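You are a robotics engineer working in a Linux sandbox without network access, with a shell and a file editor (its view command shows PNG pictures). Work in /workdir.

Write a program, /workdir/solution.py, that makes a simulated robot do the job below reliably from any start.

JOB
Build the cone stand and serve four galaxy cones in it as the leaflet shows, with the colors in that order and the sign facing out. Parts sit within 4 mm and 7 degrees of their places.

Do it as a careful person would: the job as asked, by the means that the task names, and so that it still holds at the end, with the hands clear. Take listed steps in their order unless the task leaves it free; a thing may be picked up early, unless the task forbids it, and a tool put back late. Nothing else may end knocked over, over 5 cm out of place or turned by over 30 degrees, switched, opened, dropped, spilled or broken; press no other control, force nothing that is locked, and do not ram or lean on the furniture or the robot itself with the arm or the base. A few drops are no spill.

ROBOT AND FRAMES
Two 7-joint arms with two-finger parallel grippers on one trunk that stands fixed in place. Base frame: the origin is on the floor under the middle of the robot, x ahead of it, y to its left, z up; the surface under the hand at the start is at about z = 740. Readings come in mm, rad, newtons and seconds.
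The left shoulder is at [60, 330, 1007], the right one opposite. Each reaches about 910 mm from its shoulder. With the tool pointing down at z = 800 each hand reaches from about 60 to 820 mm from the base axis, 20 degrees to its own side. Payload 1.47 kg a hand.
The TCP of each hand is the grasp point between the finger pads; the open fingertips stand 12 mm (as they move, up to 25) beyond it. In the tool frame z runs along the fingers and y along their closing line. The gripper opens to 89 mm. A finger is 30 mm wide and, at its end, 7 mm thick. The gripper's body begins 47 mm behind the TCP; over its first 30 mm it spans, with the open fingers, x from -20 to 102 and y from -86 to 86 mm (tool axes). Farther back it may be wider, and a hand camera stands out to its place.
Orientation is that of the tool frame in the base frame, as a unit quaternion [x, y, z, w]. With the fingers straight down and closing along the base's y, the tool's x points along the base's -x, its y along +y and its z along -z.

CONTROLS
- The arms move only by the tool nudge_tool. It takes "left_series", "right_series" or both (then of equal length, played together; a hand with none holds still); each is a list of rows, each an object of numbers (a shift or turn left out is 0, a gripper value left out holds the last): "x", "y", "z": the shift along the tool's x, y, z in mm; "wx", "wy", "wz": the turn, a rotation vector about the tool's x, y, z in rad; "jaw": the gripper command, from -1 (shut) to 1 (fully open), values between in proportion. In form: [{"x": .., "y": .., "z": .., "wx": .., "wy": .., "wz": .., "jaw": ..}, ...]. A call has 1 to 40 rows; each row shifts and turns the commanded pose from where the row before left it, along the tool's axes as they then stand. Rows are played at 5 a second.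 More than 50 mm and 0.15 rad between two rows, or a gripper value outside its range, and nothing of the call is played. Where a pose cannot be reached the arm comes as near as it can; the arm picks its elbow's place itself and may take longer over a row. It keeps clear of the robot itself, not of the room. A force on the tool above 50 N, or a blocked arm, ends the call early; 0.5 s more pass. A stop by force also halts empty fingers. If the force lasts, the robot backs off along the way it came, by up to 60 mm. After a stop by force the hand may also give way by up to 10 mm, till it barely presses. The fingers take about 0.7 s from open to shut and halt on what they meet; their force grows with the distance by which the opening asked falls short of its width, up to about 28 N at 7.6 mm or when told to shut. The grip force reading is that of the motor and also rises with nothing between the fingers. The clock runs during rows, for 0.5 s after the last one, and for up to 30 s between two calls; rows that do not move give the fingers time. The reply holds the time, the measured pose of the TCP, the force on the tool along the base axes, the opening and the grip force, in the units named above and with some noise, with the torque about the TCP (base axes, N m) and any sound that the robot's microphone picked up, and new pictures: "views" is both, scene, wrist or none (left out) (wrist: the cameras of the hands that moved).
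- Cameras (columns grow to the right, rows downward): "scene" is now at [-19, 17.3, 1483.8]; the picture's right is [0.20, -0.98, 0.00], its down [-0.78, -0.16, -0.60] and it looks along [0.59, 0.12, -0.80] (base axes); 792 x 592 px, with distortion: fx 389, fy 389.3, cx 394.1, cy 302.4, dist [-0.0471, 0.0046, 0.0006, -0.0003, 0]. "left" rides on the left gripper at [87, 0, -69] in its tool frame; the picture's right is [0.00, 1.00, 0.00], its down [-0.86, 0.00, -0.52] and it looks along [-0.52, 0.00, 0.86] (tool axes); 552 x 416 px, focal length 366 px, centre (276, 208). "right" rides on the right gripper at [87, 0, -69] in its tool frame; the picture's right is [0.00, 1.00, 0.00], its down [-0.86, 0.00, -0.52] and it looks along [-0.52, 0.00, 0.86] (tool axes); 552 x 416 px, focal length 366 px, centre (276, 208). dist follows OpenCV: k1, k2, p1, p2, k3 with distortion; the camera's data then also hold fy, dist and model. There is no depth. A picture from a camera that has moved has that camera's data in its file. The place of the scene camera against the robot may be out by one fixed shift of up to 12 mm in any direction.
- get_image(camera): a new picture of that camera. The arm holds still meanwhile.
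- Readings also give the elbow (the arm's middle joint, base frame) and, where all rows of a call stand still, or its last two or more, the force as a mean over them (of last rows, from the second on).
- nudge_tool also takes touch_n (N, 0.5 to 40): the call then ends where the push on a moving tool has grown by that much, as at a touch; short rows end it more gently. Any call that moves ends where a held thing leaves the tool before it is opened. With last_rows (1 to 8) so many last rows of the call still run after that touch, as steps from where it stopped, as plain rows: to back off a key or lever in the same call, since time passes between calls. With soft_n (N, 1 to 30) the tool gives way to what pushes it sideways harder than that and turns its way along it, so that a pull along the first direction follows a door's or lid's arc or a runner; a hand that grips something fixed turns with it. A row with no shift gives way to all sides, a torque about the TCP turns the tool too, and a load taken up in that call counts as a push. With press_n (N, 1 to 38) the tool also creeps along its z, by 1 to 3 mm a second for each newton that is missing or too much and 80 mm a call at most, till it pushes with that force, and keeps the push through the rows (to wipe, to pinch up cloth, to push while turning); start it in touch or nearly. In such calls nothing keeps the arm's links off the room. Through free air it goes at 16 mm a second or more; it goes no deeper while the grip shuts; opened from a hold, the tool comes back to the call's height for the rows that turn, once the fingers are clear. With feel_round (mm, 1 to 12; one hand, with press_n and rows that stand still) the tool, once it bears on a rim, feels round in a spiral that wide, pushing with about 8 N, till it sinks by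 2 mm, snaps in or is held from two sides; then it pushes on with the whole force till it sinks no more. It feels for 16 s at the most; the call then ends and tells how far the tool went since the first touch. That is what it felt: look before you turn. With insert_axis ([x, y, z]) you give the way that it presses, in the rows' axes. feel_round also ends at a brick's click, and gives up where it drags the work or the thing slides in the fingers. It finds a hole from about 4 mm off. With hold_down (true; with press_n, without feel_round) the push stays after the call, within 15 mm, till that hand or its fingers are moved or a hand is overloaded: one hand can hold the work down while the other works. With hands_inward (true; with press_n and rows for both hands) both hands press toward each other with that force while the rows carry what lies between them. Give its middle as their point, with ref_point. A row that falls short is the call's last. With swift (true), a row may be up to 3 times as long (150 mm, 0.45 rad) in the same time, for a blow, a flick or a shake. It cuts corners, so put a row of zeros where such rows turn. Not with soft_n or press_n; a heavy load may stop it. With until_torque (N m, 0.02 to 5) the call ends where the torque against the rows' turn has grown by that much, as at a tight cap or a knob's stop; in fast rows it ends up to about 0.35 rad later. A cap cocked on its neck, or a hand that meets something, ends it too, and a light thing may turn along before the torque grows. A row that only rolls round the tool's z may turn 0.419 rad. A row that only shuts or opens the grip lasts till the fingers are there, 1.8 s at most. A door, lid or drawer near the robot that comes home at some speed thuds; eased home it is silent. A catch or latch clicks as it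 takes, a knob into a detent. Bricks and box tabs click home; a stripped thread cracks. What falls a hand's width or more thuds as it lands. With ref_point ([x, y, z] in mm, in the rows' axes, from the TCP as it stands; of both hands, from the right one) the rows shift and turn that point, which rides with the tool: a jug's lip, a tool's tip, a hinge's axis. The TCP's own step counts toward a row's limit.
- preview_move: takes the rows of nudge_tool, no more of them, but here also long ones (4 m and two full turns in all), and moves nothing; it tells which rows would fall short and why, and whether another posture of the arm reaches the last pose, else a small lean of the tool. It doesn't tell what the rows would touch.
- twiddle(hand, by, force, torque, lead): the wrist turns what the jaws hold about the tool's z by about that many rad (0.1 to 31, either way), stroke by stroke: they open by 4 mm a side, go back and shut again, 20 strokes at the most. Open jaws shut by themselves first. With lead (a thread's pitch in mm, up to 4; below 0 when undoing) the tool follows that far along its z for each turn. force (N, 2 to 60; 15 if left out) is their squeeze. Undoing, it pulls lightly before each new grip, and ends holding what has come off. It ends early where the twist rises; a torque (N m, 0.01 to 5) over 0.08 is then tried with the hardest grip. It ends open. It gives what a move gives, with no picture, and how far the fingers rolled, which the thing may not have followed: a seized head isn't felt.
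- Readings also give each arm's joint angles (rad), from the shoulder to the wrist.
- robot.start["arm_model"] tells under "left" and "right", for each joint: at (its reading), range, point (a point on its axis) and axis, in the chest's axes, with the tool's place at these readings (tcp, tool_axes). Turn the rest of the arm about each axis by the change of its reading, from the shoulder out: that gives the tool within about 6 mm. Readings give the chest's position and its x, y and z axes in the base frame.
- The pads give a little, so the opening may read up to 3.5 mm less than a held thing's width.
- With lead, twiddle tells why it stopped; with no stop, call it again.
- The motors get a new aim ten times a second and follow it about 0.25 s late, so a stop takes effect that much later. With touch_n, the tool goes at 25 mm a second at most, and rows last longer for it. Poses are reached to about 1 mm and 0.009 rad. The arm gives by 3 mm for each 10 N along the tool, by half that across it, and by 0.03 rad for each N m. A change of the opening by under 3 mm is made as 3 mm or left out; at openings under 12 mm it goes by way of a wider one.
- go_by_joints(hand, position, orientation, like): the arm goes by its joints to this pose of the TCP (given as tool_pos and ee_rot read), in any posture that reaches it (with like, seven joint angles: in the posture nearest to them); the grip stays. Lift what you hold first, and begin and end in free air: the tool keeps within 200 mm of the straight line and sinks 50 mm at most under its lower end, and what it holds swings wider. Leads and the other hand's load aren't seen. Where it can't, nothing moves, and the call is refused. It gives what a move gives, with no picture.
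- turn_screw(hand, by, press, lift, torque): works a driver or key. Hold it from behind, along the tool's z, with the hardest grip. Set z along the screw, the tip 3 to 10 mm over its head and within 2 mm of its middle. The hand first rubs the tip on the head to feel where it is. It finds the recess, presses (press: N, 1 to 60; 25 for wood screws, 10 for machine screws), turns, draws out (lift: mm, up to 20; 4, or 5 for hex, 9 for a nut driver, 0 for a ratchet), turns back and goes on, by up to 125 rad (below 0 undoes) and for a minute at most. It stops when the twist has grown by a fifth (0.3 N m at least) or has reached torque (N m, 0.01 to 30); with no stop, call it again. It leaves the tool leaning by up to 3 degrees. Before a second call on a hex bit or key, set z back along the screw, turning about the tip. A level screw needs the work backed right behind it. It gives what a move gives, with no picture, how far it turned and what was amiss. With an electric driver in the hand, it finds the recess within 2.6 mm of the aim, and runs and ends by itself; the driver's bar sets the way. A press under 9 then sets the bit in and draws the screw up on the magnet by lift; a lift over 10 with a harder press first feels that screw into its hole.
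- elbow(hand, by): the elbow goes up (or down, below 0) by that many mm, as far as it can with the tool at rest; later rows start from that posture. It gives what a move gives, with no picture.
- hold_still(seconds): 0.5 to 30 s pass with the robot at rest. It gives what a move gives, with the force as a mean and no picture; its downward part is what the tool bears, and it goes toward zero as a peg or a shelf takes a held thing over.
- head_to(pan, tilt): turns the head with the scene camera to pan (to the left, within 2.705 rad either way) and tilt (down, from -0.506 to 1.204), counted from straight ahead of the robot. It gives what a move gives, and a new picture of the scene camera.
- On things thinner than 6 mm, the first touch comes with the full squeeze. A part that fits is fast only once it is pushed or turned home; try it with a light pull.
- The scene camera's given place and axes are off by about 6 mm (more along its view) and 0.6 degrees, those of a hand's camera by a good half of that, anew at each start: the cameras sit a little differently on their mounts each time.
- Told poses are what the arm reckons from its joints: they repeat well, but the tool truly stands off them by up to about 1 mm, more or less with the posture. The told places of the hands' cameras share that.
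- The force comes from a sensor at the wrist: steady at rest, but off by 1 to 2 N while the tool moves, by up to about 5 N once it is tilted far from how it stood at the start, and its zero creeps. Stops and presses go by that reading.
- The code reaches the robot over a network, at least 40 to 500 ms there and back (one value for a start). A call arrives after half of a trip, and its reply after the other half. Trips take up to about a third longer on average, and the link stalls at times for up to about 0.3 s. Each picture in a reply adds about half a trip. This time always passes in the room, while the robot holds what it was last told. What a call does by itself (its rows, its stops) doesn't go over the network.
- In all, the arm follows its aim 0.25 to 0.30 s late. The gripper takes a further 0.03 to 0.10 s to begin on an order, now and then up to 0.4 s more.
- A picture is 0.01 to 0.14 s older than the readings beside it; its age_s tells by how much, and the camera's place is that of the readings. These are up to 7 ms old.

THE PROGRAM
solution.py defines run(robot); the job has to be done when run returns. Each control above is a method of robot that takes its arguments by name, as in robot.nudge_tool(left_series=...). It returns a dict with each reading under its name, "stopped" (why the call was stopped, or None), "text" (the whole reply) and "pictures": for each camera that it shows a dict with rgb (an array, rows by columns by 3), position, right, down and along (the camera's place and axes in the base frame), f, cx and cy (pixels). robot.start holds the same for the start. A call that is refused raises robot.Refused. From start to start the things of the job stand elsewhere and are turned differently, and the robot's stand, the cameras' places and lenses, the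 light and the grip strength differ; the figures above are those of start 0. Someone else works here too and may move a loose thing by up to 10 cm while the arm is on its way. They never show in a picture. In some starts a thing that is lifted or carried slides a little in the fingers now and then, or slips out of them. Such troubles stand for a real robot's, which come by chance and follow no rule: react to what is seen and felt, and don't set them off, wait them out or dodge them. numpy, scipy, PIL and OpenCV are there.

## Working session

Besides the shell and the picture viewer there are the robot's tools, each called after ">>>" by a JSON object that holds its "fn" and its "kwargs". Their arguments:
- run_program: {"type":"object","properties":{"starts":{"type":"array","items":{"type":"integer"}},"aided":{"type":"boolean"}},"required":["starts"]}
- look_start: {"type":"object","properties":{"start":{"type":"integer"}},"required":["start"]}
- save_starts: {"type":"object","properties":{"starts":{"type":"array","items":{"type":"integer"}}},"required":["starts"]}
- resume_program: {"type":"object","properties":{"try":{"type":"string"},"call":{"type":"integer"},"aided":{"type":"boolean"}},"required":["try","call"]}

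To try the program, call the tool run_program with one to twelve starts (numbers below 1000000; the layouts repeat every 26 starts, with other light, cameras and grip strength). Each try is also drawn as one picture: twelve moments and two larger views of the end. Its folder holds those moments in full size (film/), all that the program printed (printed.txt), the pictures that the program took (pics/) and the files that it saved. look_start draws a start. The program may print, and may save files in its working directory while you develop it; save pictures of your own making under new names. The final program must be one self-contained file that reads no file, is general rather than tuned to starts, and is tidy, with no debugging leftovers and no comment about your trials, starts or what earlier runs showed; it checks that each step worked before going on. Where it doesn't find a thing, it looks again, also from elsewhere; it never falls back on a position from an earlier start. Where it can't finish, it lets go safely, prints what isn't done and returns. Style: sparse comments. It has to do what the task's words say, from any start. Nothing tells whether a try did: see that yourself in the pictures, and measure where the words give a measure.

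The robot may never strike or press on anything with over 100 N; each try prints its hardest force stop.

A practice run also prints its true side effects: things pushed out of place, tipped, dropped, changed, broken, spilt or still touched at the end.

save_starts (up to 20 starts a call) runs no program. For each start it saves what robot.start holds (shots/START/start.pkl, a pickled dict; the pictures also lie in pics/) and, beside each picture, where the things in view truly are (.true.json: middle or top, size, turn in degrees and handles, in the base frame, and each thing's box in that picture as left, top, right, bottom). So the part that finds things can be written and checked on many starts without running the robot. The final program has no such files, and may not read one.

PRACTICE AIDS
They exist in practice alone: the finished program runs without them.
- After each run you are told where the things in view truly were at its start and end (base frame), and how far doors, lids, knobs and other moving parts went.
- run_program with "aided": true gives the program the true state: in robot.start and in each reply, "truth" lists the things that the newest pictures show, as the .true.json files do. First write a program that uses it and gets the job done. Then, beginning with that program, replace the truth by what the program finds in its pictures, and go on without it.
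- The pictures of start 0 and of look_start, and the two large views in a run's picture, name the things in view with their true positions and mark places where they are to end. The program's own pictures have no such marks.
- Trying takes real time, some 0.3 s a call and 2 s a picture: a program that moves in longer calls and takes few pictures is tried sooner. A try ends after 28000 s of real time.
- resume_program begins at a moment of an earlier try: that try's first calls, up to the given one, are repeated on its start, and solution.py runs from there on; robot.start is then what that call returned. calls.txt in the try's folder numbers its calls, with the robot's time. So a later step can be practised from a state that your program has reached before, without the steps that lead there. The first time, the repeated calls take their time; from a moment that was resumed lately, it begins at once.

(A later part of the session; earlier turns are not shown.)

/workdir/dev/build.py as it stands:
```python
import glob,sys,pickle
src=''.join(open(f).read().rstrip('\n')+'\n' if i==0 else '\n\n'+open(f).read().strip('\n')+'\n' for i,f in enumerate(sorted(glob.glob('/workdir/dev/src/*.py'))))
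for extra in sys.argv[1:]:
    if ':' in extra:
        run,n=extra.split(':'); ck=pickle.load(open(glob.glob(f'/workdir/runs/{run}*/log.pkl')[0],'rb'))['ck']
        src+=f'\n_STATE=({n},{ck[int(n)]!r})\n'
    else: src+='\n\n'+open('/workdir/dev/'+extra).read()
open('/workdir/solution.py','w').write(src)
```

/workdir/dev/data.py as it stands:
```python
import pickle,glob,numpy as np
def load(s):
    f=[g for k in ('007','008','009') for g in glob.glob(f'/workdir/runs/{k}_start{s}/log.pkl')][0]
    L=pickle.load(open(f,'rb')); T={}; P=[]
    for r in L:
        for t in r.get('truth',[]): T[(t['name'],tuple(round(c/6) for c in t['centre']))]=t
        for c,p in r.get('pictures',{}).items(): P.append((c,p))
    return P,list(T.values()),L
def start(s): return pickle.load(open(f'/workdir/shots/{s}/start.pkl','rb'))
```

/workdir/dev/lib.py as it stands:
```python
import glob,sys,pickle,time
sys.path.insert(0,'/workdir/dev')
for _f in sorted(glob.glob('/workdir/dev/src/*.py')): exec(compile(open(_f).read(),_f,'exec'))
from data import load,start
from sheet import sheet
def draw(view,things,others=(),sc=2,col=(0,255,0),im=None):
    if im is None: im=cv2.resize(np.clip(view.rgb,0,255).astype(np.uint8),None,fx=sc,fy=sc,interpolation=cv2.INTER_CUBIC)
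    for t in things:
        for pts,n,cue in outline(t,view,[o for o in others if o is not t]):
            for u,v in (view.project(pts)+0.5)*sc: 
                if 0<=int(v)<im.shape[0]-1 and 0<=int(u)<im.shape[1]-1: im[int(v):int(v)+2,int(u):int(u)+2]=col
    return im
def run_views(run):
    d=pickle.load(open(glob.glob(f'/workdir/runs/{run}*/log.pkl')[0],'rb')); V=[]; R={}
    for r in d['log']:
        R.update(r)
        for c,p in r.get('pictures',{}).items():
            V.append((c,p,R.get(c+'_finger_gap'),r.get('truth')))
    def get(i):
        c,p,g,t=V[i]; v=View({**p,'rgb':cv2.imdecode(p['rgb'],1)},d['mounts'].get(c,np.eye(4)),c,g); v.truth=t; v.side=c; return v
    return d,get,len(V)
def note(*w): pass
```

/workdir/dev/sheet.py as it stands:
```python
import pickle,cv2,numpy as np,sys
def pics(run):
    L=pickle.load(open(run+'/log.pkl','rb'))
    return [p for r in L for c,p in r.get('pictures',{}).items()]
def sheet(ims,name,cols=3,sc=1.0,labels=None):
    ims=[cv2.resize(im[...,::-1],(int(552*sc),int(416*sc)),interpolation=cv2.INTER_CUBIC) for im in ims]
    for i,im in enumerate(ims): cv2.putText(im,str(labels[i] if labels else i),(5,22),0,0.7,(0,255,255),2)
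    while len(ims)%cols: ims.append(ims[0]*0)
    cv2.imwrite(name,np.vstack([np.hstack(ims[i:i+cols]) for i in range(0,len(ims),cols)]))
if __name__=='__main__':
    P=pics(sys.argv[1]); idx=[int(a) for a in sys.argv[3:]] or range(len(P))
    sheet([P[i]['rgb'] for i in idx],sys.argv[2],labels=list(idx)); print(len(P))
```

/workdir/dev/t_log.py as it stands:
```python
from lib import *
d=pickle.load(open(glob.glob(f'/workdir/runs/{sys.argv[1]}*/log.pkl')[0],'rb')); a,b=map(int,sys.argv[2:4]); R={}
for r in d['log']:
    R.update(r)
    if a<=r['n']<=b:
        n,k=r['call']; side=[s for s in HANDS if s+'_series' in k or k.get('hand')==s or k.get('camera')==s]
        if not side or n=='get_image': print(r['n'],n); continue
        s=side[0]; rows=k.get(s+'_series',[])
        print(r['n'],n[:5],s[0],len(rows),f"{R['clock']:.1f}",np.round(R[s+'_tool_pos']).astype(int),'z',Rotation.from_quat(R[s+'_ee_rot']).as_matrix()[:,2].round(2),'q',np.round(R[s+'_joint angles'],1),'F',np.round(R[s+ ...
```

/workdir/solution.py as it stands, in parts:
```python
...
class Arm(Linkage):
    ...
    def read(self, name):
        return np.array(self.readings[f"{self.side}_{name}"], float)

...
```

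```bash
cd /workdir/dev; export OMP_NUM_THREADS=1 OPENBLAS_NUM_THREADS=1; python3 t_log.py 046_start265 425 445 | grep -v "hold_still\|get_image" | cut -c1-150; cat ../runs/045_start260/notes.txt | grep -n "trouble\|seek\|shove\|rest" | cut -c1-150; grep -B6 -A8 "trouble" ../runs/045_start262/notes.txt ../runs/045_start264/notes.txt -h | cut -c1-170
```

```text
428 nudge r 15 649.8 [ 441 -329 1101] z [ 0.34 -0.   -0.94] q [-1.6 -0.5  1.1  1.8 -2.5 -1.3  2.6] F [0 0 0] g 58.1 
429 go_by r 0 654.6 [ 440 -331 1100] z [ 0.34 -0.01 -0.94] q [-0.  -0.6  0.   2.3 -0.   1.1  0. ] F [ 1  0 -1] g 58.1 
430 nudge r 3 656.0 [ 440 -331 1100] z [ 0.34 -0.   -0.94] q [-0.  -0.6  0.   2.3 -0.   1.1  0. ] F [1 0 0] g 68.6 
431 nudge r 12 659.2 [ 636 -101  875] z [ 0.01 -0.   -1.  ] q [ 0.2  0.6  0.2  1.5 -0.1  1.1  0.5] F [ 0  0 -1] g 68.6 
432 nudge r 1 660.0 [ 636 -102  875] z [ 0.01 -0.   -1.  ] q [ 0.2  0.6  0.2  1.5 -0.1  1.   0.5] F [ 0  0 -1] g 68.6 
433 nudge r 1 660.8 [ 636 -102  875] z [ 0.01 -0.   -1.  ] q [ 0.2  0.6  0.2  1.5 -0.1  1.   0.5] F [ 0  0 -1] g 68.6 
434 nudge r 1 661.6 [ 637 -102  874] z [ 0.01 -0.   -1.  ] q [ 0.2  0.6  0.2  1.5 -0.1  1.   0.5] F [0 0 0] g 68.6 
437 nudge r 7 664.9 [ 637 -101  821] z [ 0.01  0.01 -1.  ] q [ 0.2  0.7  0.2  1.6 -0.1  0.9  0.5] F [0 0 0] g 68.6 
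438 nudge r 1 665.6 [ 637 -102  820] z [ 0.02  0.   -1.  ] q [ 0.2  0.7  0.2  1.6 -0.1  0.9  0.5] F [0 0 0] g 68.6 
439 nudge r 1 666.5 [ 638 -102  820] z [ 0.03  0.   -1.  ] q [ 0.2  0.7  0.2  1.6 -0.1  0.9  0.5] F [0 0 0] g 68.6 
442 nudge r 10 670.3 [ 638 -102  776] z [ 0.01  0.02 -1.  ] q [ 0.2  0.7  0.2  1.6 -0.1  0.8  0.5] F [0 0 0] g 68.6 
443 nudge r 1 671.1 [ 637 -102  776] z [ 0.01  0.02 -1.  ] q [ 0.2  0.7  0.2  1.6 -0.1  0.8  0.5] F [0 0 0] g 68.6 
444 nudge r 1 671.9 [ 637 -101  775] z [ 0.02  0.01 -1.  ] q [ 0.3  0.7  0.2  1.6 -0.1  0.8  0.5] F [1 0 0] g 68.6 
445 nudge r 3 673.3 [ 638 -102  775] z [ 0.02  0.01 -1.  ] q [ 0.3  0.7  0.2  1.6 -0.1  0.8  0.5] F [1 0 0] g 52.6 
2:[73 p21 143s] seek rail@[624, 401, 764] 0.00 4.08 0.94
3:[73 p21 143s] seek cone board@[626, 450, 740] 0.00 3.58 0.87
4:[73 p21 143s] seek topping board@[651, -202, 740] 0.00 6.17 0.92
5:[73 p21 143s] seek sign@[797, -217, 771] 0.00 3.20 0.99
6:[73 p21 143s] seek wafer@[724, -250, 783] 0.00 2.90 0.97
7:[73 p21 143s] seek wafer@[652, -250, 783] 0.00 3.60 0.96
8:[73 p21 143s] seek wafer@[616, -250, 783] 0.00 4.12 0.95
9:[73 p21 143s] seek wafer@[688, -250, 783] 0.00 2.90 0.95
10:[73 p21 143s] seek ball@[912, -199, 762] 0.00 2.00 0.99
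11:[73 p21 143s] seek ball@[505, -296, 767]^[-0.0, -0.25, 0.97] 0.00 3.00 0.95
12:[73 p21 143s] seek ball@[736, -162, 771] 0.00 4.03 0.94
13:[73 p21 143s] seek ball@[469, -158, 765]^[-0.23, -0.0, 0.97] 0.00 9.12 0.87
14:[73 p21 143s] seek cone@[560, 186, 756]^[0.97, 0.07, 0.22] 0.00 10.80 0.89
15:[73 p21 143s] seek cone@[408, 513, 755]^[-0.92, -0.34, 0.21] 0.00 3.12 0.88
16:[73 p21 143s] seek cone@[870, 408, 755]^[-0.42, 0.88, 0.21] 0.00 2.02 0.86
17:[73 p21 143s] seek cone@[474, 280, 755]^[0.93, 0.3, 0.21] 0.00 5.60 0.84
18:[73 p21 143s] seek pillar@[591, -196, 792] 0.00 7.97 0.91
19:[73 p21 143s] seek pillar@[399, -237, 783] 0.00 5.03 0.85
49:[184 p41 355s] trouble the pillar is no longer in the right hand
54:[194 p44 373s] seek pillar@[558, -29, 751]^[0.96, 0.27, 0.0] 0.25 3.00 0.94
62:[219 p48 428s] rest 12.32
134:[484 p91 882s] trouble the cone is no longer in the left hand
140:[495 p94 901s] seek cone@[939, 503, 752]^[0.4, 0.89, 0.23] 0.25 3.00 0.94
150:[533 p101 975s] rest 5.29
151:[534 p101 983s] trouble the cone is no longer in the left hand
160:[545 p104 1004s] seek cone@[245, 161, 755]^[-0.41, 0.89, 0.21] 0.25 3.00 0.94
[141 p34 236s] still pillar [537.8, -260.3, 848.0] d[0,0,0] 0.0deg 1.0 err[0.8, -0.3, 1.0] tilt0.3/1
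[144 p35 241s] still pillar [688.7, 140.0, 823.6] d[0,0,0] 0.0deg 1.0 err[0.7, -1.0, 0.6] tilt0.4/0
[144 p35 241s] stand base [544.4, 172.8, 749.5] d[-0.0, -0.5, 0.0] 0.0deg 0.98 124 err[0.4, -1.2, 0.5] tilt0.1/0
[149 p35 249s] insert pillar [0.0, 0.0] -0.46 True [0.2, 0.0, 0.5]
[156 p37 256s] tumble pillar [694.2, 128.0, 789.3] d[4.9, -11.3, -2.2] 17.6deg 0.40 err[5.2, -12.0, -1.7] tilt17.5/0
[156 p37 256s] renew pillar [689.3, 139.3, 791.5] d[-0.1, -0.4, 0.1] 0.4deg 0.23 err[0.3, -0.7, 0.5] tilt0.3/0
[156 p37 256s] trouble the pillar didn't stay where it was put
[156 p37 256s] step 
[167 p40 285s] check leaflet [770.6, 153.7, 740.0] d[0.8, -1.6, 0.0] 0.0deg 0.69
[167 p40 285s] check topping board [652.2, -152.0, 740.0] d[0.6, -1.5, -0.0] 0.0deg 0.99
[167 p40 285s] tumble pillar [690.1, 138.2, 791.9] d[0.0, -0.0, -0.1] 0.0deg 0.80 err[1.1, -1.8, 0.9] tilt0.2/0
[167 p40 285s] tumble pillar [612.1, 399.4, 767.5] d[-26.7, -6.1, -12.0] 61.8deg 0.54 err?
[167 p40 285s] seek pillar@[690, 138, 792] 0.00 3.00 0.79
[167 p40 285s] step 
[167 p40 285s] plan pillar@[602, -161, 788] 1 True 0.36 right 21.95
--
[582 p110 945s] gripped black ball@[923, -180, 762]^[-0.04, 0.04, 1.0] 27.70 0 52.40 52.51
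[588 p112 952s] still black ball [924.7, -178.9, 826.3] d[0,0,0] 0.0deg 1.0 err[0.7, 0.1, 0.3] tilt3.0/0
[588 p112 952s] rest 7.45
[594 p113 970s] still black ball [390.2, -59.5, 791.6] d[0,0,0] 0.0deg 1.0 err[-0.8, 0.5, -0.4] tilt42.1/44
[603 p115 983s] tumble black ball [368.3, -75.6, 762.8] d[-22.5, -15.8, -5.1] 39.6deg 0.62 err[0.3, -0.6, 0.8] tilt1.7/0
[603 p115 983s] renew black ball [390.8, -59.7, 767.9] d[0.3, 0.1, 0.2] 3.2deg 0.08 err?
[603 p115 983s] trouble the black ball didn't stay where it was put
[603 p115 983s] step 
[613 p118 1001s] check rail [464.2, 138.9, 829.9] d[0.6, -0.9, 1.7] 0.3deg 0.88 err[0.2, -1.1, 1.9] tilt0.3/0
[613 p118 1001s] check cone [495.9, 142.8, 806.1] d[0.1, 1.5, 0.4] 1.3deg 0.93 err[-1.1, 0.8, 1.1] tilt0.8/0
[613 p118 1001s] check pink ball [431.4, 136.8, 876.6] d[-0.8, 2.6, -0.2] 0.6deg 0.90 err[-1.6, 1.8, -0.4] tilt1.3/2
[613 p118 1001s] tumble ball [368.4, -75.7, 762.9] d[-0.0, -0.0, -0.0] 0.1deg 0.88
[613 p118 1001s] seek ball@[368, -76, 763] 0.25 3.00 0.88
[613 p118 1001s] step 
[613 p118 1001s] plan black ball@[368, -76, 763] 2 True 7.36 left 53.31
```

```bash
cd /workdir/dev; export OMP_NUM_THREADS=1 OPENBLAS_NUM_THREADS=1; sed -n '43,49p;126,134p;141,151p' ../runs/045_start260/notes.txt | cut -c1-170;  python3 t_log.py 045_start260 474 484 | grep -v "hold_still\|get_image" | cut -c1-190; python3 t_log.py 045_start260 524 534 | grep -v "hold_still\|get_image" | cut -c1-190
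```

```text
[161 p37 320s] step 
[161 p37 320s] plan pillar@[591, -196, 792] 1 True 0.95 right 21.95
[168 p38 330s] renew pillar [591.3, -195.6, 791.2] d[0.3, 0.0, -0.6] 0.4deg 0.67 err[0.3, -1.6, 0.2] tilt0.3/0
[173 p39 337s] renew pillar [591.2, -195.6, 790.1] d[-0.2, 0.1, -1.1] 0.2deg 0.93 err[0.2, -1.6, -0.9] tilt0.1/0
[177 p39 344s] gripped pillar@[591, -196, 790] 26.70 0 21.80 21.95
[183 p41 352s] still pillar [591.2, -196.1, 855.6] d[0,0,0] 0.0deg 1.0 err[0.2, -2.1, -0.4] tilt0.2/0
[184 p41 355s] trouble the pillar is no longer in the right hand
[452 p85 825s] insert cone [0.0, 0.0] -0.03 True [0.6, -1.0, 0.2]
[459 p87 835s] renew cone [536.6, 53.3, 806.0] d[-1.0, 0.4, 0.2] 0.2deg 0.97 err[-0.4, -0.7, 1.0] tilt0.2/0
[459 p87 835s] step 
[459 p87 835s] plan cone@[870, 408, 755]^[-0.42, 0.88, 0.21] 3 True 9.10 left 50.19
[467 p88 856s] renew cone [870.2, 408.5, 754.7] d[-0.1, 0.0, -0.2] 0.4deg 0.85 err[-0.8, -0.5, 0.7] tilt78.3/78
[472 p89 862s] renew cone [870.1, 408.5, 754.7] d[-0.1, -0.0, -0.0] 0.0deg 0.87 err[-0.9, -0.5, 0.7] tilt78.3/78
[477 p89 872s] gripped cone@[870, 408, 755]^[-0.41, 0.89, 0.2] 5.10 45.99 48.60 50.19
[483 p91 879s] still cone [869.7, 407.2, 817.1] d[0,0,0] 0.0deg 1.0 err[-1.3, -0.8, 0.1] tilt78.6/79
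[484 p91 882s] trouble the cone is no longer in the left hand
[495 p94 901s] step 
[505 p97 934s] check cone [938.3, 502.7, 755.2] d[-0.9, 0.0, 3.5] 0.7deg 0.86 err[0.3, -0.3, 1.2] tilt77.7/79
[505 p97 934s] step 
[505 p97 934s] plan cone@[938, 503, 755]^[0.4, 0.89, 0.21] 3 False 30.38 left 18.35
[512 p98 945s] renew cone [938.1, 502.4, 755.3] d[-0.2, -0.4, 0.0] 0.2deg 0.87 err[0.1, -0.6, 1.3] tilt77.8/79
[517 p99 951s] renew cone [937.6, 502.3, 756.8] d[-0.5, -0.1, 1.6] 1.9deg 0.92 err[-0.4, -0.7, 2.8] tilt76.1/79
[523 p99 961s] low -0.43
[527 p99 967s] gripped cone@[938, 502, 757]^[0.39, 0.89, 0.24] 8.30 10.70 14.10 18.35
[533 p101 975s] still cone [936.9, 502.9, 818.9] d[0,0,0] 0.0deg 1.0 err[-5.1, -0.1, 2.9] tilt76.4/79
[533 p101 975s] rest 5.29
[534 p101 983s] trouble the cone is no longer in the left hand
474 nudge l 1 867.0 [844 455 777] z [ 0.34  0.08 -0.94] q [ 0.   1.3 -0.5  0.8  0.6  0.8  1.6] F [1 0 0] g 64.3 
475 nudge l 1 868.1 [844 455 777] z [ 0.34  0.09 -0.94] q [ 0.1  1.3 -0.5  0.8  0.6  0.8  1.6] F [1 0 0] g 64.3 
476 nudge l 3 869.8 [844 454 776] z [ 0.34  0.09 -0.94] q [ 0.1  1.3 -0.5  0.8  0.6  0.8  1.6] F [1 0 0] g 52.5 
477 nudge l 3 871.5 [844 455 777] z [ 0.34  0.08 -0.94] q [ 0.1  1.3 -0.5  0.8  0.6  0.8  1.6] F [1 0 0] g 48.6 
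480 nudge l 3 874.8 [844 454 787] z [ 0.34  0.09 -0.94] q [ 0.1  1.3 -0.5  0.8  0.6  0.8  1.6] F [1 0 0] g 48.6 
481 nudge l 11 877.9 [845 455 838] z [ 0.34  0.07 -0.94] q [ 0.   1.2 -0.5  0.7  0.5  1.   1.6] F [ 1  0 -1] g 48.6 
484 nudge l 38 882.0 [817 450 955] z [ 0.33  0.07 -0.94] q [ 0.1  0.9 -0.6  0.9  0.5  1.1  1.6] F [ 1  0 -1] g 46.1 stopped in row 5 (left hand): the held thing left the tool; 
524 nudge l 3 962.7 [911 478 775] z [ 0.71  0.4  -0.58] q [ 0.1  1.5 -0.7  0.7  0.1  0.2  1.3] F [1 0 0] g 19.5 
525 nudge l 3 964.1 [912 477 775] z [ 0.71  0.4  -0.58] q [ 0.1  1.5 -0.7  0.7  0.1  0.2  1.3] F [2 0 1] g 14.4 
526 nudge l 3 965.6 [912 478 774] z [ 0.71  0.4  -0.58] q [ 0.1  1.5 -0.7  0.7  0.1  0.2  1.3] F [2 0 0] g 17.3 
527 nudge l 3 967.3 [912 477 775] z [ 0.71  0.4  -0.58] q [ 0.1  1.5 -0.7  0.7  0.1  0.2  1.3] F [2 0 2] g 14.1 
530 nudge l 3 970.7 [910 477 787] z [ 0.71  0.4  -0.58] q [ 0.1  1.5 -0.6  0.8  0.1  0.2  1.2] F [1 0 0] g 14.1 
531 nudge l 10 973.6 [912 478 837] z [ 0.71  0.4  -0.58] q [ 0.1  1.3 -0.6  0.9  0.1  0.2  1.2] F [2 0 0] g 14.1 
534 nudge l 25 982.8 [335 160 821] z [ 0.54  0.4  -0.74] q [ 1.7 -0.2 -0.7  2.7 -1.1  1.   2.4] F [2 0 0] g 10.2 stopped in row 25 (left hand): the held thing left the tool;
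```

```bash
cd /workdir/dev; python3 build.py h.py
```

```text
(no output)
```

>>> {"fn": "run_program", "kwargs": {"starts": [267,268,270,272,276], "aided": true}}

```text
start 267: the program ran to its end; ended at 684 s after 377 calls; force stops 0; side effects: cone wafer0 on the floor; picture: runs/047_start267/film.png
truly, at the start (base frame, mm): cone stand base middle [445.0, 74.0, 749.0], turned -22.0 degrees; galaxy sign middle [797.0, -215.0, 772.0], turned -90.0 degrees; stand pillar middle [628.0, -178.0, 791.0], turned -155.0 degrees; stand pillar middle [741.0, -155.0, 791.0], turned -152.0 degrees; holed rail middle [651.0, 371.0, 764.0], turned 0.0 degrees; waffle cone middle [529.0, 524.0, 754.0], turned -99.0 degrees; blue ice cream ball middle [725.0, -314.0, 762.0], turned 174.0 degrees; wafer roll middle [616.0, -248.0, 783.0], turned -90.0 degrees; waffle cone middle [488.0, 271.0, 754.0], turned 3.0 degrees; pink ice cream ball middle [678.0, 96.0, 762.0], turned 35.0 degrees; wafer roll middle [652.0, -248.0, 783.0], turned -90.0 degrees; waffle cone middle [615.0, 267.0, 754.0], turned -102.0 degrees; black ice cream ball middle [892.0, -273.0, 762.0], turned 37.0 degrees; wafer roll middle [688.0, -248.0, 783.0], turned -90.0 degrees; waffle cone middle [454.0, 464.0, 762.0], turned -116.0 degrees; purple ice cream ball middle [541.0, -187.0, 771.0], turned 170.0 degrees
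truly, at the end (base frame, mm): cone stand base middle [445.0, 74.0, 749.0], turned -22.0 degrees; galaxy sign middle [429.0, 36.0, 774.0], turned -23.0 degrees; stand pillar middle [313.0, 143.0, 791.0], turned -108.0 degrees; stand pillar middle [587.0, 32.0, 791.0], turned -135.0 degrees; holed rail middle [450.0, 87.0, 828.0], turned -22.0 degrees; waffle cone middle [391.0, 1038.0, 14.0], turned 122.0 degrees; blue ice cream ball middle [725.0, -314.0, 762.0], turned 174.0 degrees; wafer roll middle [615.0, -248.0, 783.0], turned -90.0 degrees; waffle cone middle [418.0, 100.0, 805.0], turned 172.0 degrees; pink ice cream ball middle [678.0, 96.0, 762.0], turned 35.0 degrees; wafer roll middle [651.0, -248.0, 783.0], turned -90.0 degrees; waffle cone middle [615.0, 267.0, 754.0], turned -102.0 degrees; black ice cream ball middle [892.0, -273.0, 762.0], turned 37.0 degrees; wafer roll middle [687.0, -248.0, 783.0], turned -90.0 degrees; waffle cone middle [355.0, 125.0, 805.0], turned -179.0 degrees; purple ice cream ball middle [540.0, -187.0, 771.0], turned 170.0 degrees
the sign is no longer in the right hand
the cone is no longer in the left hand
y", line 1605, in take_stock
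    self.account(views, caution)
    ~~~~~~~~~~~~^^^^^^^^^^^^^^^^
  File "solution.py", line 1587, in account
    self.seek(kind, views, caution)
    ~~~~~~~~~^^^^^^^^^^^^^^^^^^^^^^
  File "solution.py", line 1572, in seek
    shown = len(tints_on(thing, thing.model.core, close_to(thing, views), self.things)) / len(inside)
                ~~~~~~~~^^^^^^^^^^^^^^^^^^^^^^^^^^^^^^^^^^^^^^^^^^^^^^^^^^^^^^^^^^^^^^
  File "solution.py", line 717, in tints_on
    return np.concatenate(seen)
           ~~~~~~~~~~~~~~^^^^^^
ValueError: need at least one array to concatenate

start 268: the program ran to its end; ended at 1315 s after 779 calls; force stops 0; side effects: none; picture: runs/047_start268/film.png
truly, at the start (base frame, mm): cone stand base middle [506.0, 132.0, 749.0], turned -10.0 degrees; galaxy sign middle [797.0, -215.0, 772.0], turned -90.0 degrees; stand pillar middle [391.0, -172.0, 782.0], turned -89.0 degrees; stand pillar middle [383.0, -14.0, 782.0], turned -27.0 degrees; holed rail middle [651.0, 371.0, 764.0], turned 0.0 degrees; waffle cone middle [396.0, 381.0, 754.0], turned 154.0 degrees; blue ice cream ball middle [486.0, -5.0, 762.0], turned -97.0 degrees; wafer roll middle [616.0, -248.0, 783.0], turned -90.0 degrees; waffle cone middle [700.0, 552.0, 754.0], turned 73.0 degrees; pink ice cream ball middle [343.0, -259.0, 762.0], turned 66.0 degrees; wafer roll middle [652.0, -248.0, 783.0], turned -90.0 degrees; waffle cone middle [617.0, 533.0, 762.0], turned -175.0 degrees; black ice cream ball middle [585.0, -315.0, 762.0], turned 88.0 degrees; wafer roll middle [688.0, -248.0, 783.0], turned -90.0 degrees; waffle cone middle [865.0, 501.0, 754.0], turned 169.0 degrees; purple ice cream ball middle [913.0, -161.0, 762.0], turned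 -128.0 degrees
truly, at the end (base frame, mm): cone stand base middle [506.0, 133.0, 749.0], turned -10.0 degrees; galaxy sign middle [498.0, 91.0, 774.0], turned -10.0 degrees; stand pillar middle [654.0, 121.0, 791.0], turned -78.0 degrees; stand pillar middle [363.0, 172.0, 791.0], turned -7.0 degrees; holed rail middle [509.0, 146.0, 828.0], turned -10.0 degrees; waffle cone middle [407.0, 163.0, 805.0], turned 155.0 degrees; blue ice cream ball middle [405.0, 160.0, 877.0], turned -82.0 degrees; wafer roll middle [404.0, 159.0, 912.0], turned -36.0 degrees; waffle cone middle [608.0, 128.0, 806.0], turned 65.0 degrees; pink ice cream ball middle [477.0, 153.0, 877.0], turned -148.0 degrees; wafer roll middle [476.0, 153.0, 912.0], turned -45.0 degrees; waffle cone middle [476.0, 152.0, 805.0], turned -74.0 degrees; black ice cream ball middle [541.0, 142.0, 877.0], turned -88.0 degrees; wafer roll middle [541.0, 143.0, 912.0], turned -36.0 degrees; waffle cone middle [541.0, 141.0, 805.0], turned 8.0 degrees; purple ice cream ball middle [607.0, 125.0, 877.0], turned -155.0 degrees
the pillar is no longer in the right hand
The stand is built and the four cones are served.

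start 270: the program ran to its end; ended at 1094 s after 741 calls; force stops 0; side effects: none; picture: runs/047_start270/film.png
truly, at the start (base frame, mm): cone stand base middle [433.0, 38.0, 749.0], turned -174.0 degrees; galaxy sign middle [797.0, -215.0, 772.0], turned -90.0 degrees; stand pillar middle [653.0, -21.0, 782.0], turned 155.0 degrees; stand pillar middle [537.0, -134.0, 791.0], turned 12.0 degrees; holed rail middle [651.0, 371.0, 764.0], turned 0.0 degrees; waffle cone middle [385.0, 248.0, 754.0], turned 92.0 degrees; blue ice cream ball middle [666.0, -160.0, 771.0], turned -90.0 degrees; wafer roll middle [616.0, -248.0, 783.0], turned -90.0 degrees; waffle cone middle [650.0, 530.0, 754.0], turned 96.0 degrees; pink ice cream ball middle [634.0, -312.0, 762.0], turned 20.0 degrees; wafer roll middle [652.0, -248.0, 783.0], turned -90.0 degrees; waffle cone middle [345.0, 427.0, 754.0], turned 75.0 degrees; black ice cream ball middle [888.0, -230.0, 762.0], turned 84.0 degrees; wafer roll middle [688.0, -248.0, 783.0], turned -90.0 degrees; waffle cone middle [560.0, 215.0, 754.0], turned -20.0 degrees; purple ice cream ball middle [665.0, 185.0, 762.0], turned -98.0 degrees
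truly, at the end (base frame, mm): cone stand base middle [433.0, 38.0, 749.0], turned -174.0 degrees; galaxy sign middle [430.0, 79.0, 774.0], turned -174.0 degrees; stand pillar middle [287.0, 10.0, 791.0], turned -179.0 degrees; holed rail middle [435.0, 24.0, 828.0], turned 6.0 degrees; waffle cone middle [469.0, 28.0, 805.0], turned 131.0 degrees; blue ice cream ball middle [535.0, 34.0, 877.0], turned -89.0 degrees; wafer roll middle [534.0, 33.0, 912.0], turned -64.0 degrees; waffle cone middle [334.0, 14.0, 805.0], turned 39.0 degrees; pink ice cream ball middle [470.0, 30.0, 877.0], turned -9.0 degrees; wafer roll middle [471.0, 31.0, 912.0], turned -54.0 degrees; waffle cone middle [536.0, 34.0, 805.0], turned 61.0 degrees; black ice cream ball middle [400.0, 19.0, 877.0], turned 109.0 degrees; wafer roll middle [399.0, 19.0, 912.0], turned -54.0 degrees; waffle cone middle [401.0, 20.0, 805.0], turned 11.0 degrees; purple ice cream ball middle [337.0, 14.0, 877.0], turned 68.0 degrees; wafer roll middle [338.0, 13.0, 912.0], turned -39.0 degrees
the sign has to be taken another way
The stand is built and the four cones are served.

start 272: the program ran to its end; ended at 1425 s after 785 calls; force stops 0; side effects: none; picture: runs/047_start272/film.png
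truly, at the start (base frame, mm): cone stand base middle [487.0, 191.0, 749.0], turned -1.0 degrees; galaxy sign middle [779.0, -228.0, 772.0], turned -78.0 degrees; stand pillar middle [348.0, -139.0, 782.0], turned 129.0 degrees; stand pillar middle [515.0, -97.0, 782.0], turned 16.0 degrees; holed rail middle [651.0, 371.0, 764.0], turned 0.0 degrees; waffle cone middle [720.0, 301.0, 770.0], turned 4.0 degrees; blue ice cream ball middle [616.0, -189.0, 771.0], turned 66.0 degrees; wafer roll middle [609.0, -297.0, 783.0], turned -78.0 degrees; waffle cone middle [890.0, 359.0, 756.0], turned -171.0 degrees; pink ice cream ball middle [554.0, 18.0, 762.0], turned -82.0 degrees; wafer roll middle [644.0, -290.0, 783.0], turned -78.0 degrees; waffle cone middle [477.0, 541.0, 754.0], turned 98.0 degrees; black ice cream ball middle [444.0, -38.0, 762.0], turned -43.0 degrees; wafer roll middle [679.0, -283.0, 783.0], turned -78.0 degrees; waffle cone middle [646.0, 535.0, 761.0], turned 149.0 degrees; purple ice cream ball middle [492.0, -223.0, 771.0], turned -115.0 degrees
truly, at the end (base frame, mm): cone stand base middle [487.0, 191.0, 749.0], turned -1.0 degrees; galaxy sign middle [487.0, 149.0, 774.0], turned -1.0 degrees; stand pillar middle [340.0, 209.0, 791.0], turned 158.0 degrees; holed rail middle [487.0, 205.0, 828.0], turned -1.0 degrees; waffle cone middle [522.0, 204.0, 806.0], turned -166.0 degrees; blue ice cream ball middle [381.0, 210.0, 877.0], turned 163.0 degrees; wafer roll middle [380.0, 212.0, 912.0], turned -21.0 degrees; waffle cone middle [590.0, 204.0, 806.0], turned -165.0 degrees; pink ice cream ball middle [455.0, 204.0, 877.0], turned -14.0 degrees; wafer roll middle [455.0, 203.0, 912.0], turned -43.0 degrees; waffle cone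 middle [385.0, 208.0, 806.0], turned -16.0 degrees; black ice cream ball middle [525.0, 202.0, 877.0], turned -8.0 degrees; wafer roll middle [527.0, 202.0, 912.0], turned -52.0 degrees; waffle cone middle [454.0, 206.0, 805.0], turned -41.0 degrees; purple ice cream ball middle [591.0, 207.0, 877.0], turned -66.0 degrees; wafer roll middle [593.0, 207.0, 912.0], turned 3.0 degrees
the pillar didn't stay where it was put
there is no clear way for the left hand
the cone is no longer where it was
The stand is built and the four cones are served.

start 276: the program ran to its end; ended at 1358 s after 821 calls; force stops 0; side effects: none; picture: runs/047_start276/film.png
truly, at the start (base frame, mm): cone stand base middle [433.0, 201.0, 749.0], turned 77.0 degrees; galaxy sign middle [797.0, -115.0, 772.0], turned -90.0 degrees; stand pillar middle [735.0, 148.0, 782.0], turned -76.0 degrees; stand pillar middle [445.0, -14.0, 782.0], turned -56.0 degrees; holed rail middle [651.0, 471.0, 764.0], turned 0.0 degrees; waffle cone middle [662.0, 382.0, 754.0], turned 34.0 degrees; blue ice cream ball middle [719.0, -58.0, 771.0], turned 103.0 degrees; wafer roll middle [616.0, -148.0, 783.0], turned -90.0 degrees; waffle cone middle [353.0, 437.0, 754.0], turned 95.0 degrees; pink ice cream ball middle [362.0, -121.0, 762.0], turned 125.0 degrees; wafer roll middle [652.0, -148.0, 783.0], turned -90.0 degrees; waffle cone middle [357.0, 576.0, 754.0], turned 39.0 degrees; black ice cream ball middle [892.0, -82.0, 762.0], turned -132.0 degrees; wafer roll middle [688.0, -148.0, 783.0], turned -90.0 degrees; waffle cone middle [687.0, 650.0, 754.0], turned -116.0 degrees; purple ice cream ball middle [616.0, 216.0, 762.0], turned -76.0 degrees
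truly, at the end (base frame, mm): cone stand base middle [433.0, 201.0, 749.0], turned 77.0 degrees; galaxy sign middle [474.0, 191.0, 774.0], turned 77.0 degrees; stand pillar middle [452.0, 348.0, 791.0], turned -8.0 degrees; stand pillar middle [387.0, 59.0, 791.0], turned -49.0 degrees; holed rail middle [420.0, 203.0, 828.0], turned -103.0 degrees; waffle cone middle [427.0, 237.0, 805.0], turned 11.0 degrees; blue ice cream ball middle [399.0, 101.0, 877.0], turned 10.0 degrees; wafer roll middle [400.0, 100.0, 912.0], turned -62.0 degrees; waffle cone middle [397.0, 103.0, 806.0], turned 129.0 degrees; pink ice cream ball middle [415.0, 171.0, 877.0], turned 92.0 degrees; wafer roll middle [416.0, 172.0, 912.0], turned -47.0 degrees; waffle cone middle [413.0, 171.0, 806.0], turned 7.0 degrees; black ice cream ball middle [427.0, 239.0, 877.0], turned -142.0 degrees; wafer roll middle [427.0, 240.0, 912.0], turned -38.0 degrees; waffle cone middle [442.0, 304.0, 805.0], turned -8.0 degrees; purple ice cream ball middle [443.0, 304.0, 877.0], turned -120.0 degrees
the purple ball is no longer in the left hand
the black ball didn't stay where it was put
the black ball is no longer in the left hand
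The stand is built and the four cones are served.
```

```bash
cd /workdir/dev; export OMP_NUM_THREADS=1 OPENBLAS_NUM_THREADS=1; grep -B9 "trouble the cone is no" ../runs/047_start267/notes.txt | cut -c1-170; n=$(grep "trouble the cone is no" ../runs/047_start267/notes.txt | sed 's/^\[\([0-9]*\).*/\1/'); python3 t_log.py 047_start267 $((n-10)) $((n+2)) | grep -v "hold_still\|get_image" | cut -c1-190; cat > t_slips.py <<'E'
"""where and when natural slips happened"""
from lib import *
for f in sorted(sum([glob.glob(f'/workdir/runs/{a}*/notes.txt') for a in sys.argv[1:]],[])):
    if 'DROPS' in open(f.replace('notes.txt','solution.py')).read(): continue
    L=open(f).read().splitlines(); d=None
    for i,l in enumerate(L):
        if 'is no longer in the' in l:
            d=d or pickle.load(open(f.replace('notes.txt','log.pkl'),'rb')); n=int(l[1:].split()[0]); s='left' if 'left' in l else 'right'
            g=[x for x in L[:i] if 'gripped' in x][-1]; g0=int(g[1:].split()[0]); R={r['n']:r for r in d['log']}
            if n not in R or g0 not in R: continue
            r=R[n]; rows=r['call'][1].get(s+'_series',[])
            print(f.split('/')[-2],l.split('trouble the ')[1].split(' is no')[0],'from',np.round(R[g0][s+'_tool_pos']).astype(int),'at',np.round(r[s+'_tool_pos']).astype(int),f"{r['clock']-R[g0]['clock']:.1f}s calls+{n-g0}",r['call'][0][:5],len(rows),(r['stopped'] or '')[:17],'w',g.split()[-1])
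E
python3 t_slips.py 02 03 04
```

```text
[333 p70 610s] stand base [444.6, 74.1, 749.2] d[0.0, 0.0, 0.0] 0.0deg 0.00 0 err[-0.4, 0.1, 0.2] tilt0.0/0
[338 p70 622s] insert cone [0.0, 0.0] 0.48 True [-0.5, 0.0, 0.4]
[345 p72 632s] renew cone [418.6, 99.3, 805.6] d[-0.5, -0.1, -0.5] 0.5deg 0.96 err[0.6, -0.7, 0.6] tilt0.4/0
[345 p72 632s] step 
[345 p72 632s] plan cone@[529, 524, 755]^[-0.97, 0.11, 0.2] 2 True 5.24 left 50.19
[352 p73 646s] renew cone [529.1, 524.0, 754.4] d[0.4, -0.2, -0.1] 0.2deg 0.86 err[0.1, -0.0, 0.4] tilt78.7/79
[357 p74 653s] renew cone [529.1, 523.8, 754.4] d[-0.0, -0.2, -0.0] 0.0deg 0.86 err[0.1, -0.2, 0.4] tilt78.7/79
[360 p74 659s] gripped cone@[529, 524, 754]^[-0.97, 0.11, 0.2] 6.60 45.99 48.30 50.19
[366 p76 667s] still cone [530.1, 523.8, 816.3] d[0,0,0] 0.0deg 1.0 err[0.1, -1.2, 0.3] tilt78.6/79
[367 p76 669s] trouble the cone is no longer in the left hand
358 nudge l 9 656.1 [465 531 776] z [ 0.74 -0.12 -0.66] q [-0.4  0.3 -0.2  2.5  2.   0.7 -2.5] F [0 0 0] g 63.7 
359 nudge l 3 657.7 [465 532 776] z [ 0.74 -0.12 -0.66] q [-0.4  0.3 -0.2  2.5  2.   0.7 -2.5] F [0 0 0] g 51.4 
360 nudge l 3 659.3 [465 532 776] z [ 0.74 -0.12 -0.66] q [-0.4  0.3 -0.2  2.5  2.   0.7 -2.5] F [-1  0  0] g 48.3 
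363 nudge l 3 662.5 [465 531 787] z [ 0.74 -0.12 -0.66] q [-0.4  0.2 -0.2  2.5  2.   0.7 -2.5] F [0 0 0] g 48.3 
364 nudge l 11 665.5 [465 532 838] z [ 0.74 -0.12 -0.66] q [-0.4  0.  -0.2  2.6  1.8  0.6 -2.3] F [0 0 0] g 48.3 
367 nudge l 22 669.1 [518 481 915] z [ 0.72 -0.3  -0.63] q [-0.3 -0.1 -0.2  2.5  1.5  0.6 -1.8] F [0 0 0] g 45.5 stopped in row 4 (left hand): the held thing left the tool; 
368 nudge l 3 671.1 [518 481 915] z [ 0.72 -0.3  -0.63] q [-0.3 -0.1 -0.2  2.5  1.5  0.6 -1.8] F [0 0 0] g 88.5 
369 nudge l 6 673.2 [451 646 965] z [ 0.52 -0.55 -0.66] q [-0.6  0.3 -0.5  1.9  0.9  1.5 -1.2] F [ 0  0 -1] g 88.5 
023_start1 sign from [ 792 -120  802] at [552  29 840] 11.1s calls+5 nudge 21 stopped in row 21 w 6.00
025_start0 sign from [ 793 -219  800] at [524 -10 828] 22.2s calls+17 nudge 3  w 6.00
025_start0 cone from [357 496 778] at [345 492 873] 7.9s calls+6 nudge 7  w 50.19
025_start0 wafer from [ 616 -248  823] at [526 -90 973] 8.8s calls+7 nudge 13 stopped in row 7  w 10.95
026_start29 cone from [873 488 781] at [ 745   34 1010] 15.2s calls+7 nudge 40 stopped in row 31 w 38.52
030_start29 black ball from [702  56 767] at [646  74 948] 9.3s calls+7 nudge 15 stopped in row 6  w 53.31
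035_start41 blue ball from [ 540 -225  778] at [ 540 -226  830] 6.5s calls+4 nudge 10 stopped in row 8  w 53.31
035_start41 blue ball from [ 544 -229  776] at [ 591  -84 1001] 13.2s calls+7 nudge 21 stopped in row 9  w 53.31
041_start150 pillar from [ 385 -278  814] at [ 539 -164  994] 9.7s calls+7 nudge 23 stopped in row 8  w 21.95
044_start221 pillar from [ 749 -157  823] at [ 749 -158  864] 4.3s calls+4 nudge 11 stopped in row 6  w 21.95
045_start260 pillar from [ 590 -195  820] at [642 -70 937] 10.6s calls+7 nudge 13 stopped in row 6  w 21.95
045_start260 cone from [844 455 777] at [817 450 955] 10.5s calls+7 nudge 38 stopped in row 5  w 50.19
045_start260 cone from [912 477 775] at [335 160 821] 15.5s calls+7 nudge 25 stopped in row 25 w 18.35
047_start267 sign from [ 792 -215  798] at [ 790 -216  849] 5.5s calls+4 nudge 10 stopped in row 8  w 6.00
047_start267 cone from [465 532 776] at [518 481 915] 9.8s calls+7 nudge 22 stopped in row 4  w 50.19
047_start268 pillar from [ 389 -172  814] at [416  -2 947] 9.9s calls+7 nudge 15 stopped in row 7  w 21.95
047_start276 purple ball from [615 214 767] at [552 254 906] 9.0s calls+7 nudge 8 stopped in row 4  w 53.31
047_start276 black ball from [543  86 768] at [544  86 810] 5.7s calls+5 hold_ 0  w 53.31
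```

```bash
cd /workdir/dev; export OMP_NUM_THREADS=1 OPENBLAS_NUM_THREADS=1; grep -B7 -A12 "trouble there is no clear" ../runs/047_start272/notes.txt | cut -c1-170; echo; grep -B5 -A9 "trouble the cone is no" ../runs/047_start272/notes.txt | cut -c1-170; echo;  grep -B4 -A3 "trouble" ../runs/047_start270/notes.txt | cut -c1-170
```

```text
[288 p61 545s] renew cone [385.3, 206.3, 806.0] d[-0.6, -1.6, -0.9] 1.0deg 0.98 err[-1.7, -0.7, 1.0] tilt0.9/0
[288 p61 545s] step 
[288 p61 545s] plan cone@[646, 535, 762]^[0.52, 0.85, 0.05] 1 True 10.16 left 50.19
[295 p62 561s] renew cone [646.5, 535.1, 761.8] d[0.4, -0.1, -0.6] 0.7deg 0.96 err[0.5, 0.1, 0.8] tilt86.6/87
[300 p63 567s] renew cone [646.6, 535.1, 761.5] d[0.0, -0.0, -0.3] 0.2deg 0.90 err[0.6, 0.1, 0.5] tilt86.4/87
[305 p63 575s] gripped cone@[647, 535, 762]^[0.51, 0.86, 0.06] 5.10 45.99 48.40 50.19
[311 p65 583s] still cone [647.4, 549.8, 814.3] d[0,0,0] 0.0deg 1.0 err[0.4, -0.2, -0.7] tilt87.0/88
[311 p65 583s] trouble there is no clear way for the left hand
[311 p65 583s] step 
[311 p65 583s] rest 12.37
[314 p66 611s] still cone [360.3, 388.0, 778.3] d[0,0,0] 0.0deg 1.0 err[-0.7, 0.0, 0.3] tilt78.4/79
[323 p68 624s] renew cone [359.5, 389.5, 754.4] d[-0.6, -0.0, 0.3] 0.9deg 0.98 err[-0.5, 0.5, 0.4] tilt78.6/79
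[333 p71 646s] step 
[333 p71 646s] plan cone@[359, 390, 754]^[-0.98, 0.01, 0.2] 1 True 4.27 left 50.19
[340 p72 656s] renew cone [360.3, 389.6, 754.5] d[0.9, 0.1, 0.1] 0.1deg 0.95 err[0.3, 0.6, 0.5] tilt78.7/79
[345 p73 662s] renew cone [360.0, 389.6, 754.9] d[-0.4, -0.0, 0.3] 0.6deg 0.96 err[-0.0, 0.6, 0.9] tilt78.1/79
[349 p73 669s] gripped cone@[360, 390, 755]^[-0.98, 0.02, 0.21] 5.80 45.99 48.70 50.19
[355 p75 677s] weigh cone [359.2, 389.7, 816.7] d[-0.2, -0.0, 0.2] 0.2deg 0.98 err[-0.8, -0.3, 1.7] tilt78.4/79
[358 p76 682s] weigh cone [452.9, 206.4, 917.7] d[-0.0, -0.1, 0.1] 0.7deg 0.98 err[0.9, -0.6, 1.7] tilt1.0/1
[358 p76 682s] stand base [487.0, 191.6, 748.9] d[0.0, 0.0, 0.0] 0.0deg 0.00 0 err[0.0, 0.6, -0.1] tilt0.0/0

[363 p76 695s] insert cone [0.0, 0.0] 0.95 True [-0.3, -0.3, 0.4]
[370 p78 704s] renew cone [452.3, 205.9, 805.8] d[-1.7, -0.5, -0.5] 0.9deg 0.92 err[-0.7, -0.1, -0.2] tilt1.1/1
[370 p78 704s] step 
[370 p78 704s] plan cone@[720, 301, 770]^[0.07, -0.99, -0.08] 2 True 8.20 left 50.19
[377 p79 717s] renew cone [721.2, 299.1, 769.0] d[0.9, -1.8, -1.0] 4.9deg 0.17 err?
[377 p79 717s] trouble the cone is no longer where it was
[377 p79 717s] step 
[387 p82 736s] tumble cone [702.9, 286.3, 756.6] d[0.0, 0.2, 0.4] 0.4deg 0.83 err[-0.1, 0.3, -0.4] tilt81.5/82
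[387 p82 736s] tumble cone [704.7, 267.9, 763.2] d[-1.7, 21.7, 8.2] 10.1deg 0.43 err[1.7, -18.1, 6.2] tilt88.0/82
[387 p82 736s] tumble cone [705.3, 248.4, 799.2] d[-8.1, -2.9, -2.8] 10.9deg 0.50 err?
[387 p82 736s] seek cone@[703, 286, 756]^[0.28, -0.95, 0.15] 0.25 3.00 0.83
[387 p82 736s] step 
[387 p82 736s] plan cone@[703, 286, 756]^[0.28, -0.95, 0.15] 2 True 13.74 left 50.19
[394 p83 762s] renew cone [703.1, 286.4, 757.1] d[0.1, 0.3, 0.8] 1.0deg 0.79 err[0.1, 0.4, 0.1] tilt82.1/82
[399 p84 768s] renew cone [703.1, 286.4, 757.3] d[-0.0, 0.0, 0.2] 0.1deg 0.82 err[0.1, 0.4, 0.3] tilt82.3/82

[74 p21 122s] step 
[74 p21 122s] plan sign@[798, -214, 772] 0 True 5.27 right 6.00
[86 p23 174s] renew sign [797.6, -214.9, 772.0] d[0.1, -0.7, -0.3] 1.3deg 0.99 err[0.6, 0.1, 0.0] tilt0.7/0
[91 p24 180s] renew sign [797.1, -214.8, 772.1] d[-0.5, 0.1, 0.1] 1.0deg 0.98 err[0.1, 0.2, 0.1] tilt0.4/0
[91 p24 180s] trouble the sign has to be taken another way
[91 p24 180s] step 
[91 p24 180s] plan sign@[797, -215, 772] 0 True 6.85 right 6.00
[102 p26 196s] renew sign [796.3, -215.5, 773.6] d[-0.8, -0.8, 1.5] 0.6deg 0.96 err[-0.7, -0.5, 1.6] tilt0.7/0
```

```bash
cd /workdir/dev; export OMP_NUM_THREADS=1 OPENBLAS_NUM_THREADS=1; grep -B4 -A9 "trouble" ../runs/047_start276/notes.txt | grep -v check | cut -c1-170; grep -h cpu ../runs/047*/notes.txt | tr '\n' ' '
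```

```text
[445 p87 738s] renew purple ball [615.0, 215.1, 763.2] d[-0.2, -0.1, 1.1] 0.2deg 0.80 err[-1.0, -0.9, 1.2] tilt1.5/0
[450 p88 743s] renew purple ball [614.9, 215.4, 763.5] d[-0.1, 0.4, 0.2] 0.9deg 0.71 err[-1.1, -0.6, 1.5] tilt1.2/0
[454 p88 750s] gripped purple ball@[615, 215, 763] 22.10 0 53.50 53.31
[460 p90 757s] still purple ball [613.7, 215.2, 828.3] d[0,0,0] 0.0deg 1.0 err[-2.3, -0.8, 0.3] tilt1.3/1
[461 p90 759s] trouble the purple ball is no longer in the left hand
[461 p90 759s] step 
[472 p93 776s] tumble ball [611.2, 224.0, 762.5] d[0.0, -0.0, -0.0] 0.0deg 0.94
[472 p93 776s] tumble ball [436.5, 226.4, 900.3] d[8.3, -7.6, 22.5] 90.4deg 0.06
[472 p93 776s] tumble ball [442.3, 289.6, 866.1] d[-0.1, -13.4, -8.7] 39.3deg 0.01
[472 p93 776s] seek ball@[611, 224, 763] 0.25 3.00 0.94
[472 p93 776s] step 
[472 p93 776s] plan purple ball@[611, 224, 763] 3 True 7.96 left 53.31
[479 p94 799s] renew purple ball [611.3, 224.5, 763.5] d[0.1, 0.5, 0.9] 2.0deg 0.80 err[-0.7, -0.5, 1.5] tilt1.6/0
[484 p95 804s] renew purple ball [611.5, 224.7, 763.6] d[0.2, 0.2, 0.2] 0.2deg 0.82 err[-0.5, -0.3, 1.6] tilt1.4/0
--
[568 p111 928s] rest 8.01
[571 p112 945s] still black ball [570.1, 90.4, 792.6] d[0,0,0] 0.0deg 1.0 err[0.1, -1.6, -0.4] tilt42.1/42
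[580 p114 958s] tumble black ball [542.4, 86.4, 762.0] d[-28.0, -4.3, -6.3] 44.9deg 0.69 err[-1.6, -0.6, -0.0] tilt3.7/0
[580 p114 958s] renew black ball [570.4, 90.8, 768.3] d[0.5, 1.3, 2.0] 5.7deg 0.12 err?
[580 p114 958s] trouble the black ball didn't stay where it was put
[580 p114 958s] step 
[594 p117 988s] tumble ball [543.2, 85.3, 762.1] d[-0.0, -0.0, -0.0] 0.1deg 0.85
[594 p117 988s] seek ball@[543, 85, 762] 0.25 3.00 0.85
[594 p117 988s] step 
[594 p117 988s] plan black ball@[543, 85, 762] 2 True 8.36 left 53.31
[601 p118 1005s] renew black ball [542.0, 85.7, 762.0] d[-1.2, 0.4, -0.2] 3.0deg 0.72 err[-2.0, -1.3, -0.0] tilt2.7/0
[605 p119 1010s] renew black ball [542.7, 86.2, 763.5] d[0.7, 0.5, 1.5] 0.1deg 0.68 err[-1.3, -0.8, 1.5] tilt2.6/0
[609 p119 1016s] gripped black ball@[543, 86, 763]^[0.04, -0.03, 1.0] 21.70 0 53.10 53.31
[614 p120 1022s] trouble the black ball is no longer in the left hand
[614 p120 1022s] step 
[624 p123 1039s] tumble ball [544.6, 86.2, 762.0] d[0.0, 0.0, 0.0] 0.0deg 0.89
[624 p123 1039s] seek ball@[545, 86, 762] 0.25 3.00 0.87
[624 p123 1039s] step 
[624 p123 1039s] plan black ball@[545, 86, 762] 2 True 8.30 left 53.31
[631 p124 1057s] renew black ball [545.0, 87.2, 763.0] d[0.4, 1.0, 1.1] 1.2deg 0.78 err[-0.0, -0.8, 1.0] tilt1.4/0
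[636 p125 1063s] renew black ball [545.1, 87.3, 763.3] d[0.1, 0.1, 0.3] 0.6deg 0.68 err[0.1, -0.7, 1.3] tilt1.9/0
[640 p125 1069s] gripped black ball@[545, 87, 763] 22.00 0 53.50 53.31
cpu 78 cpu 107 cpu 82 cpu 152 cpu 129 
```

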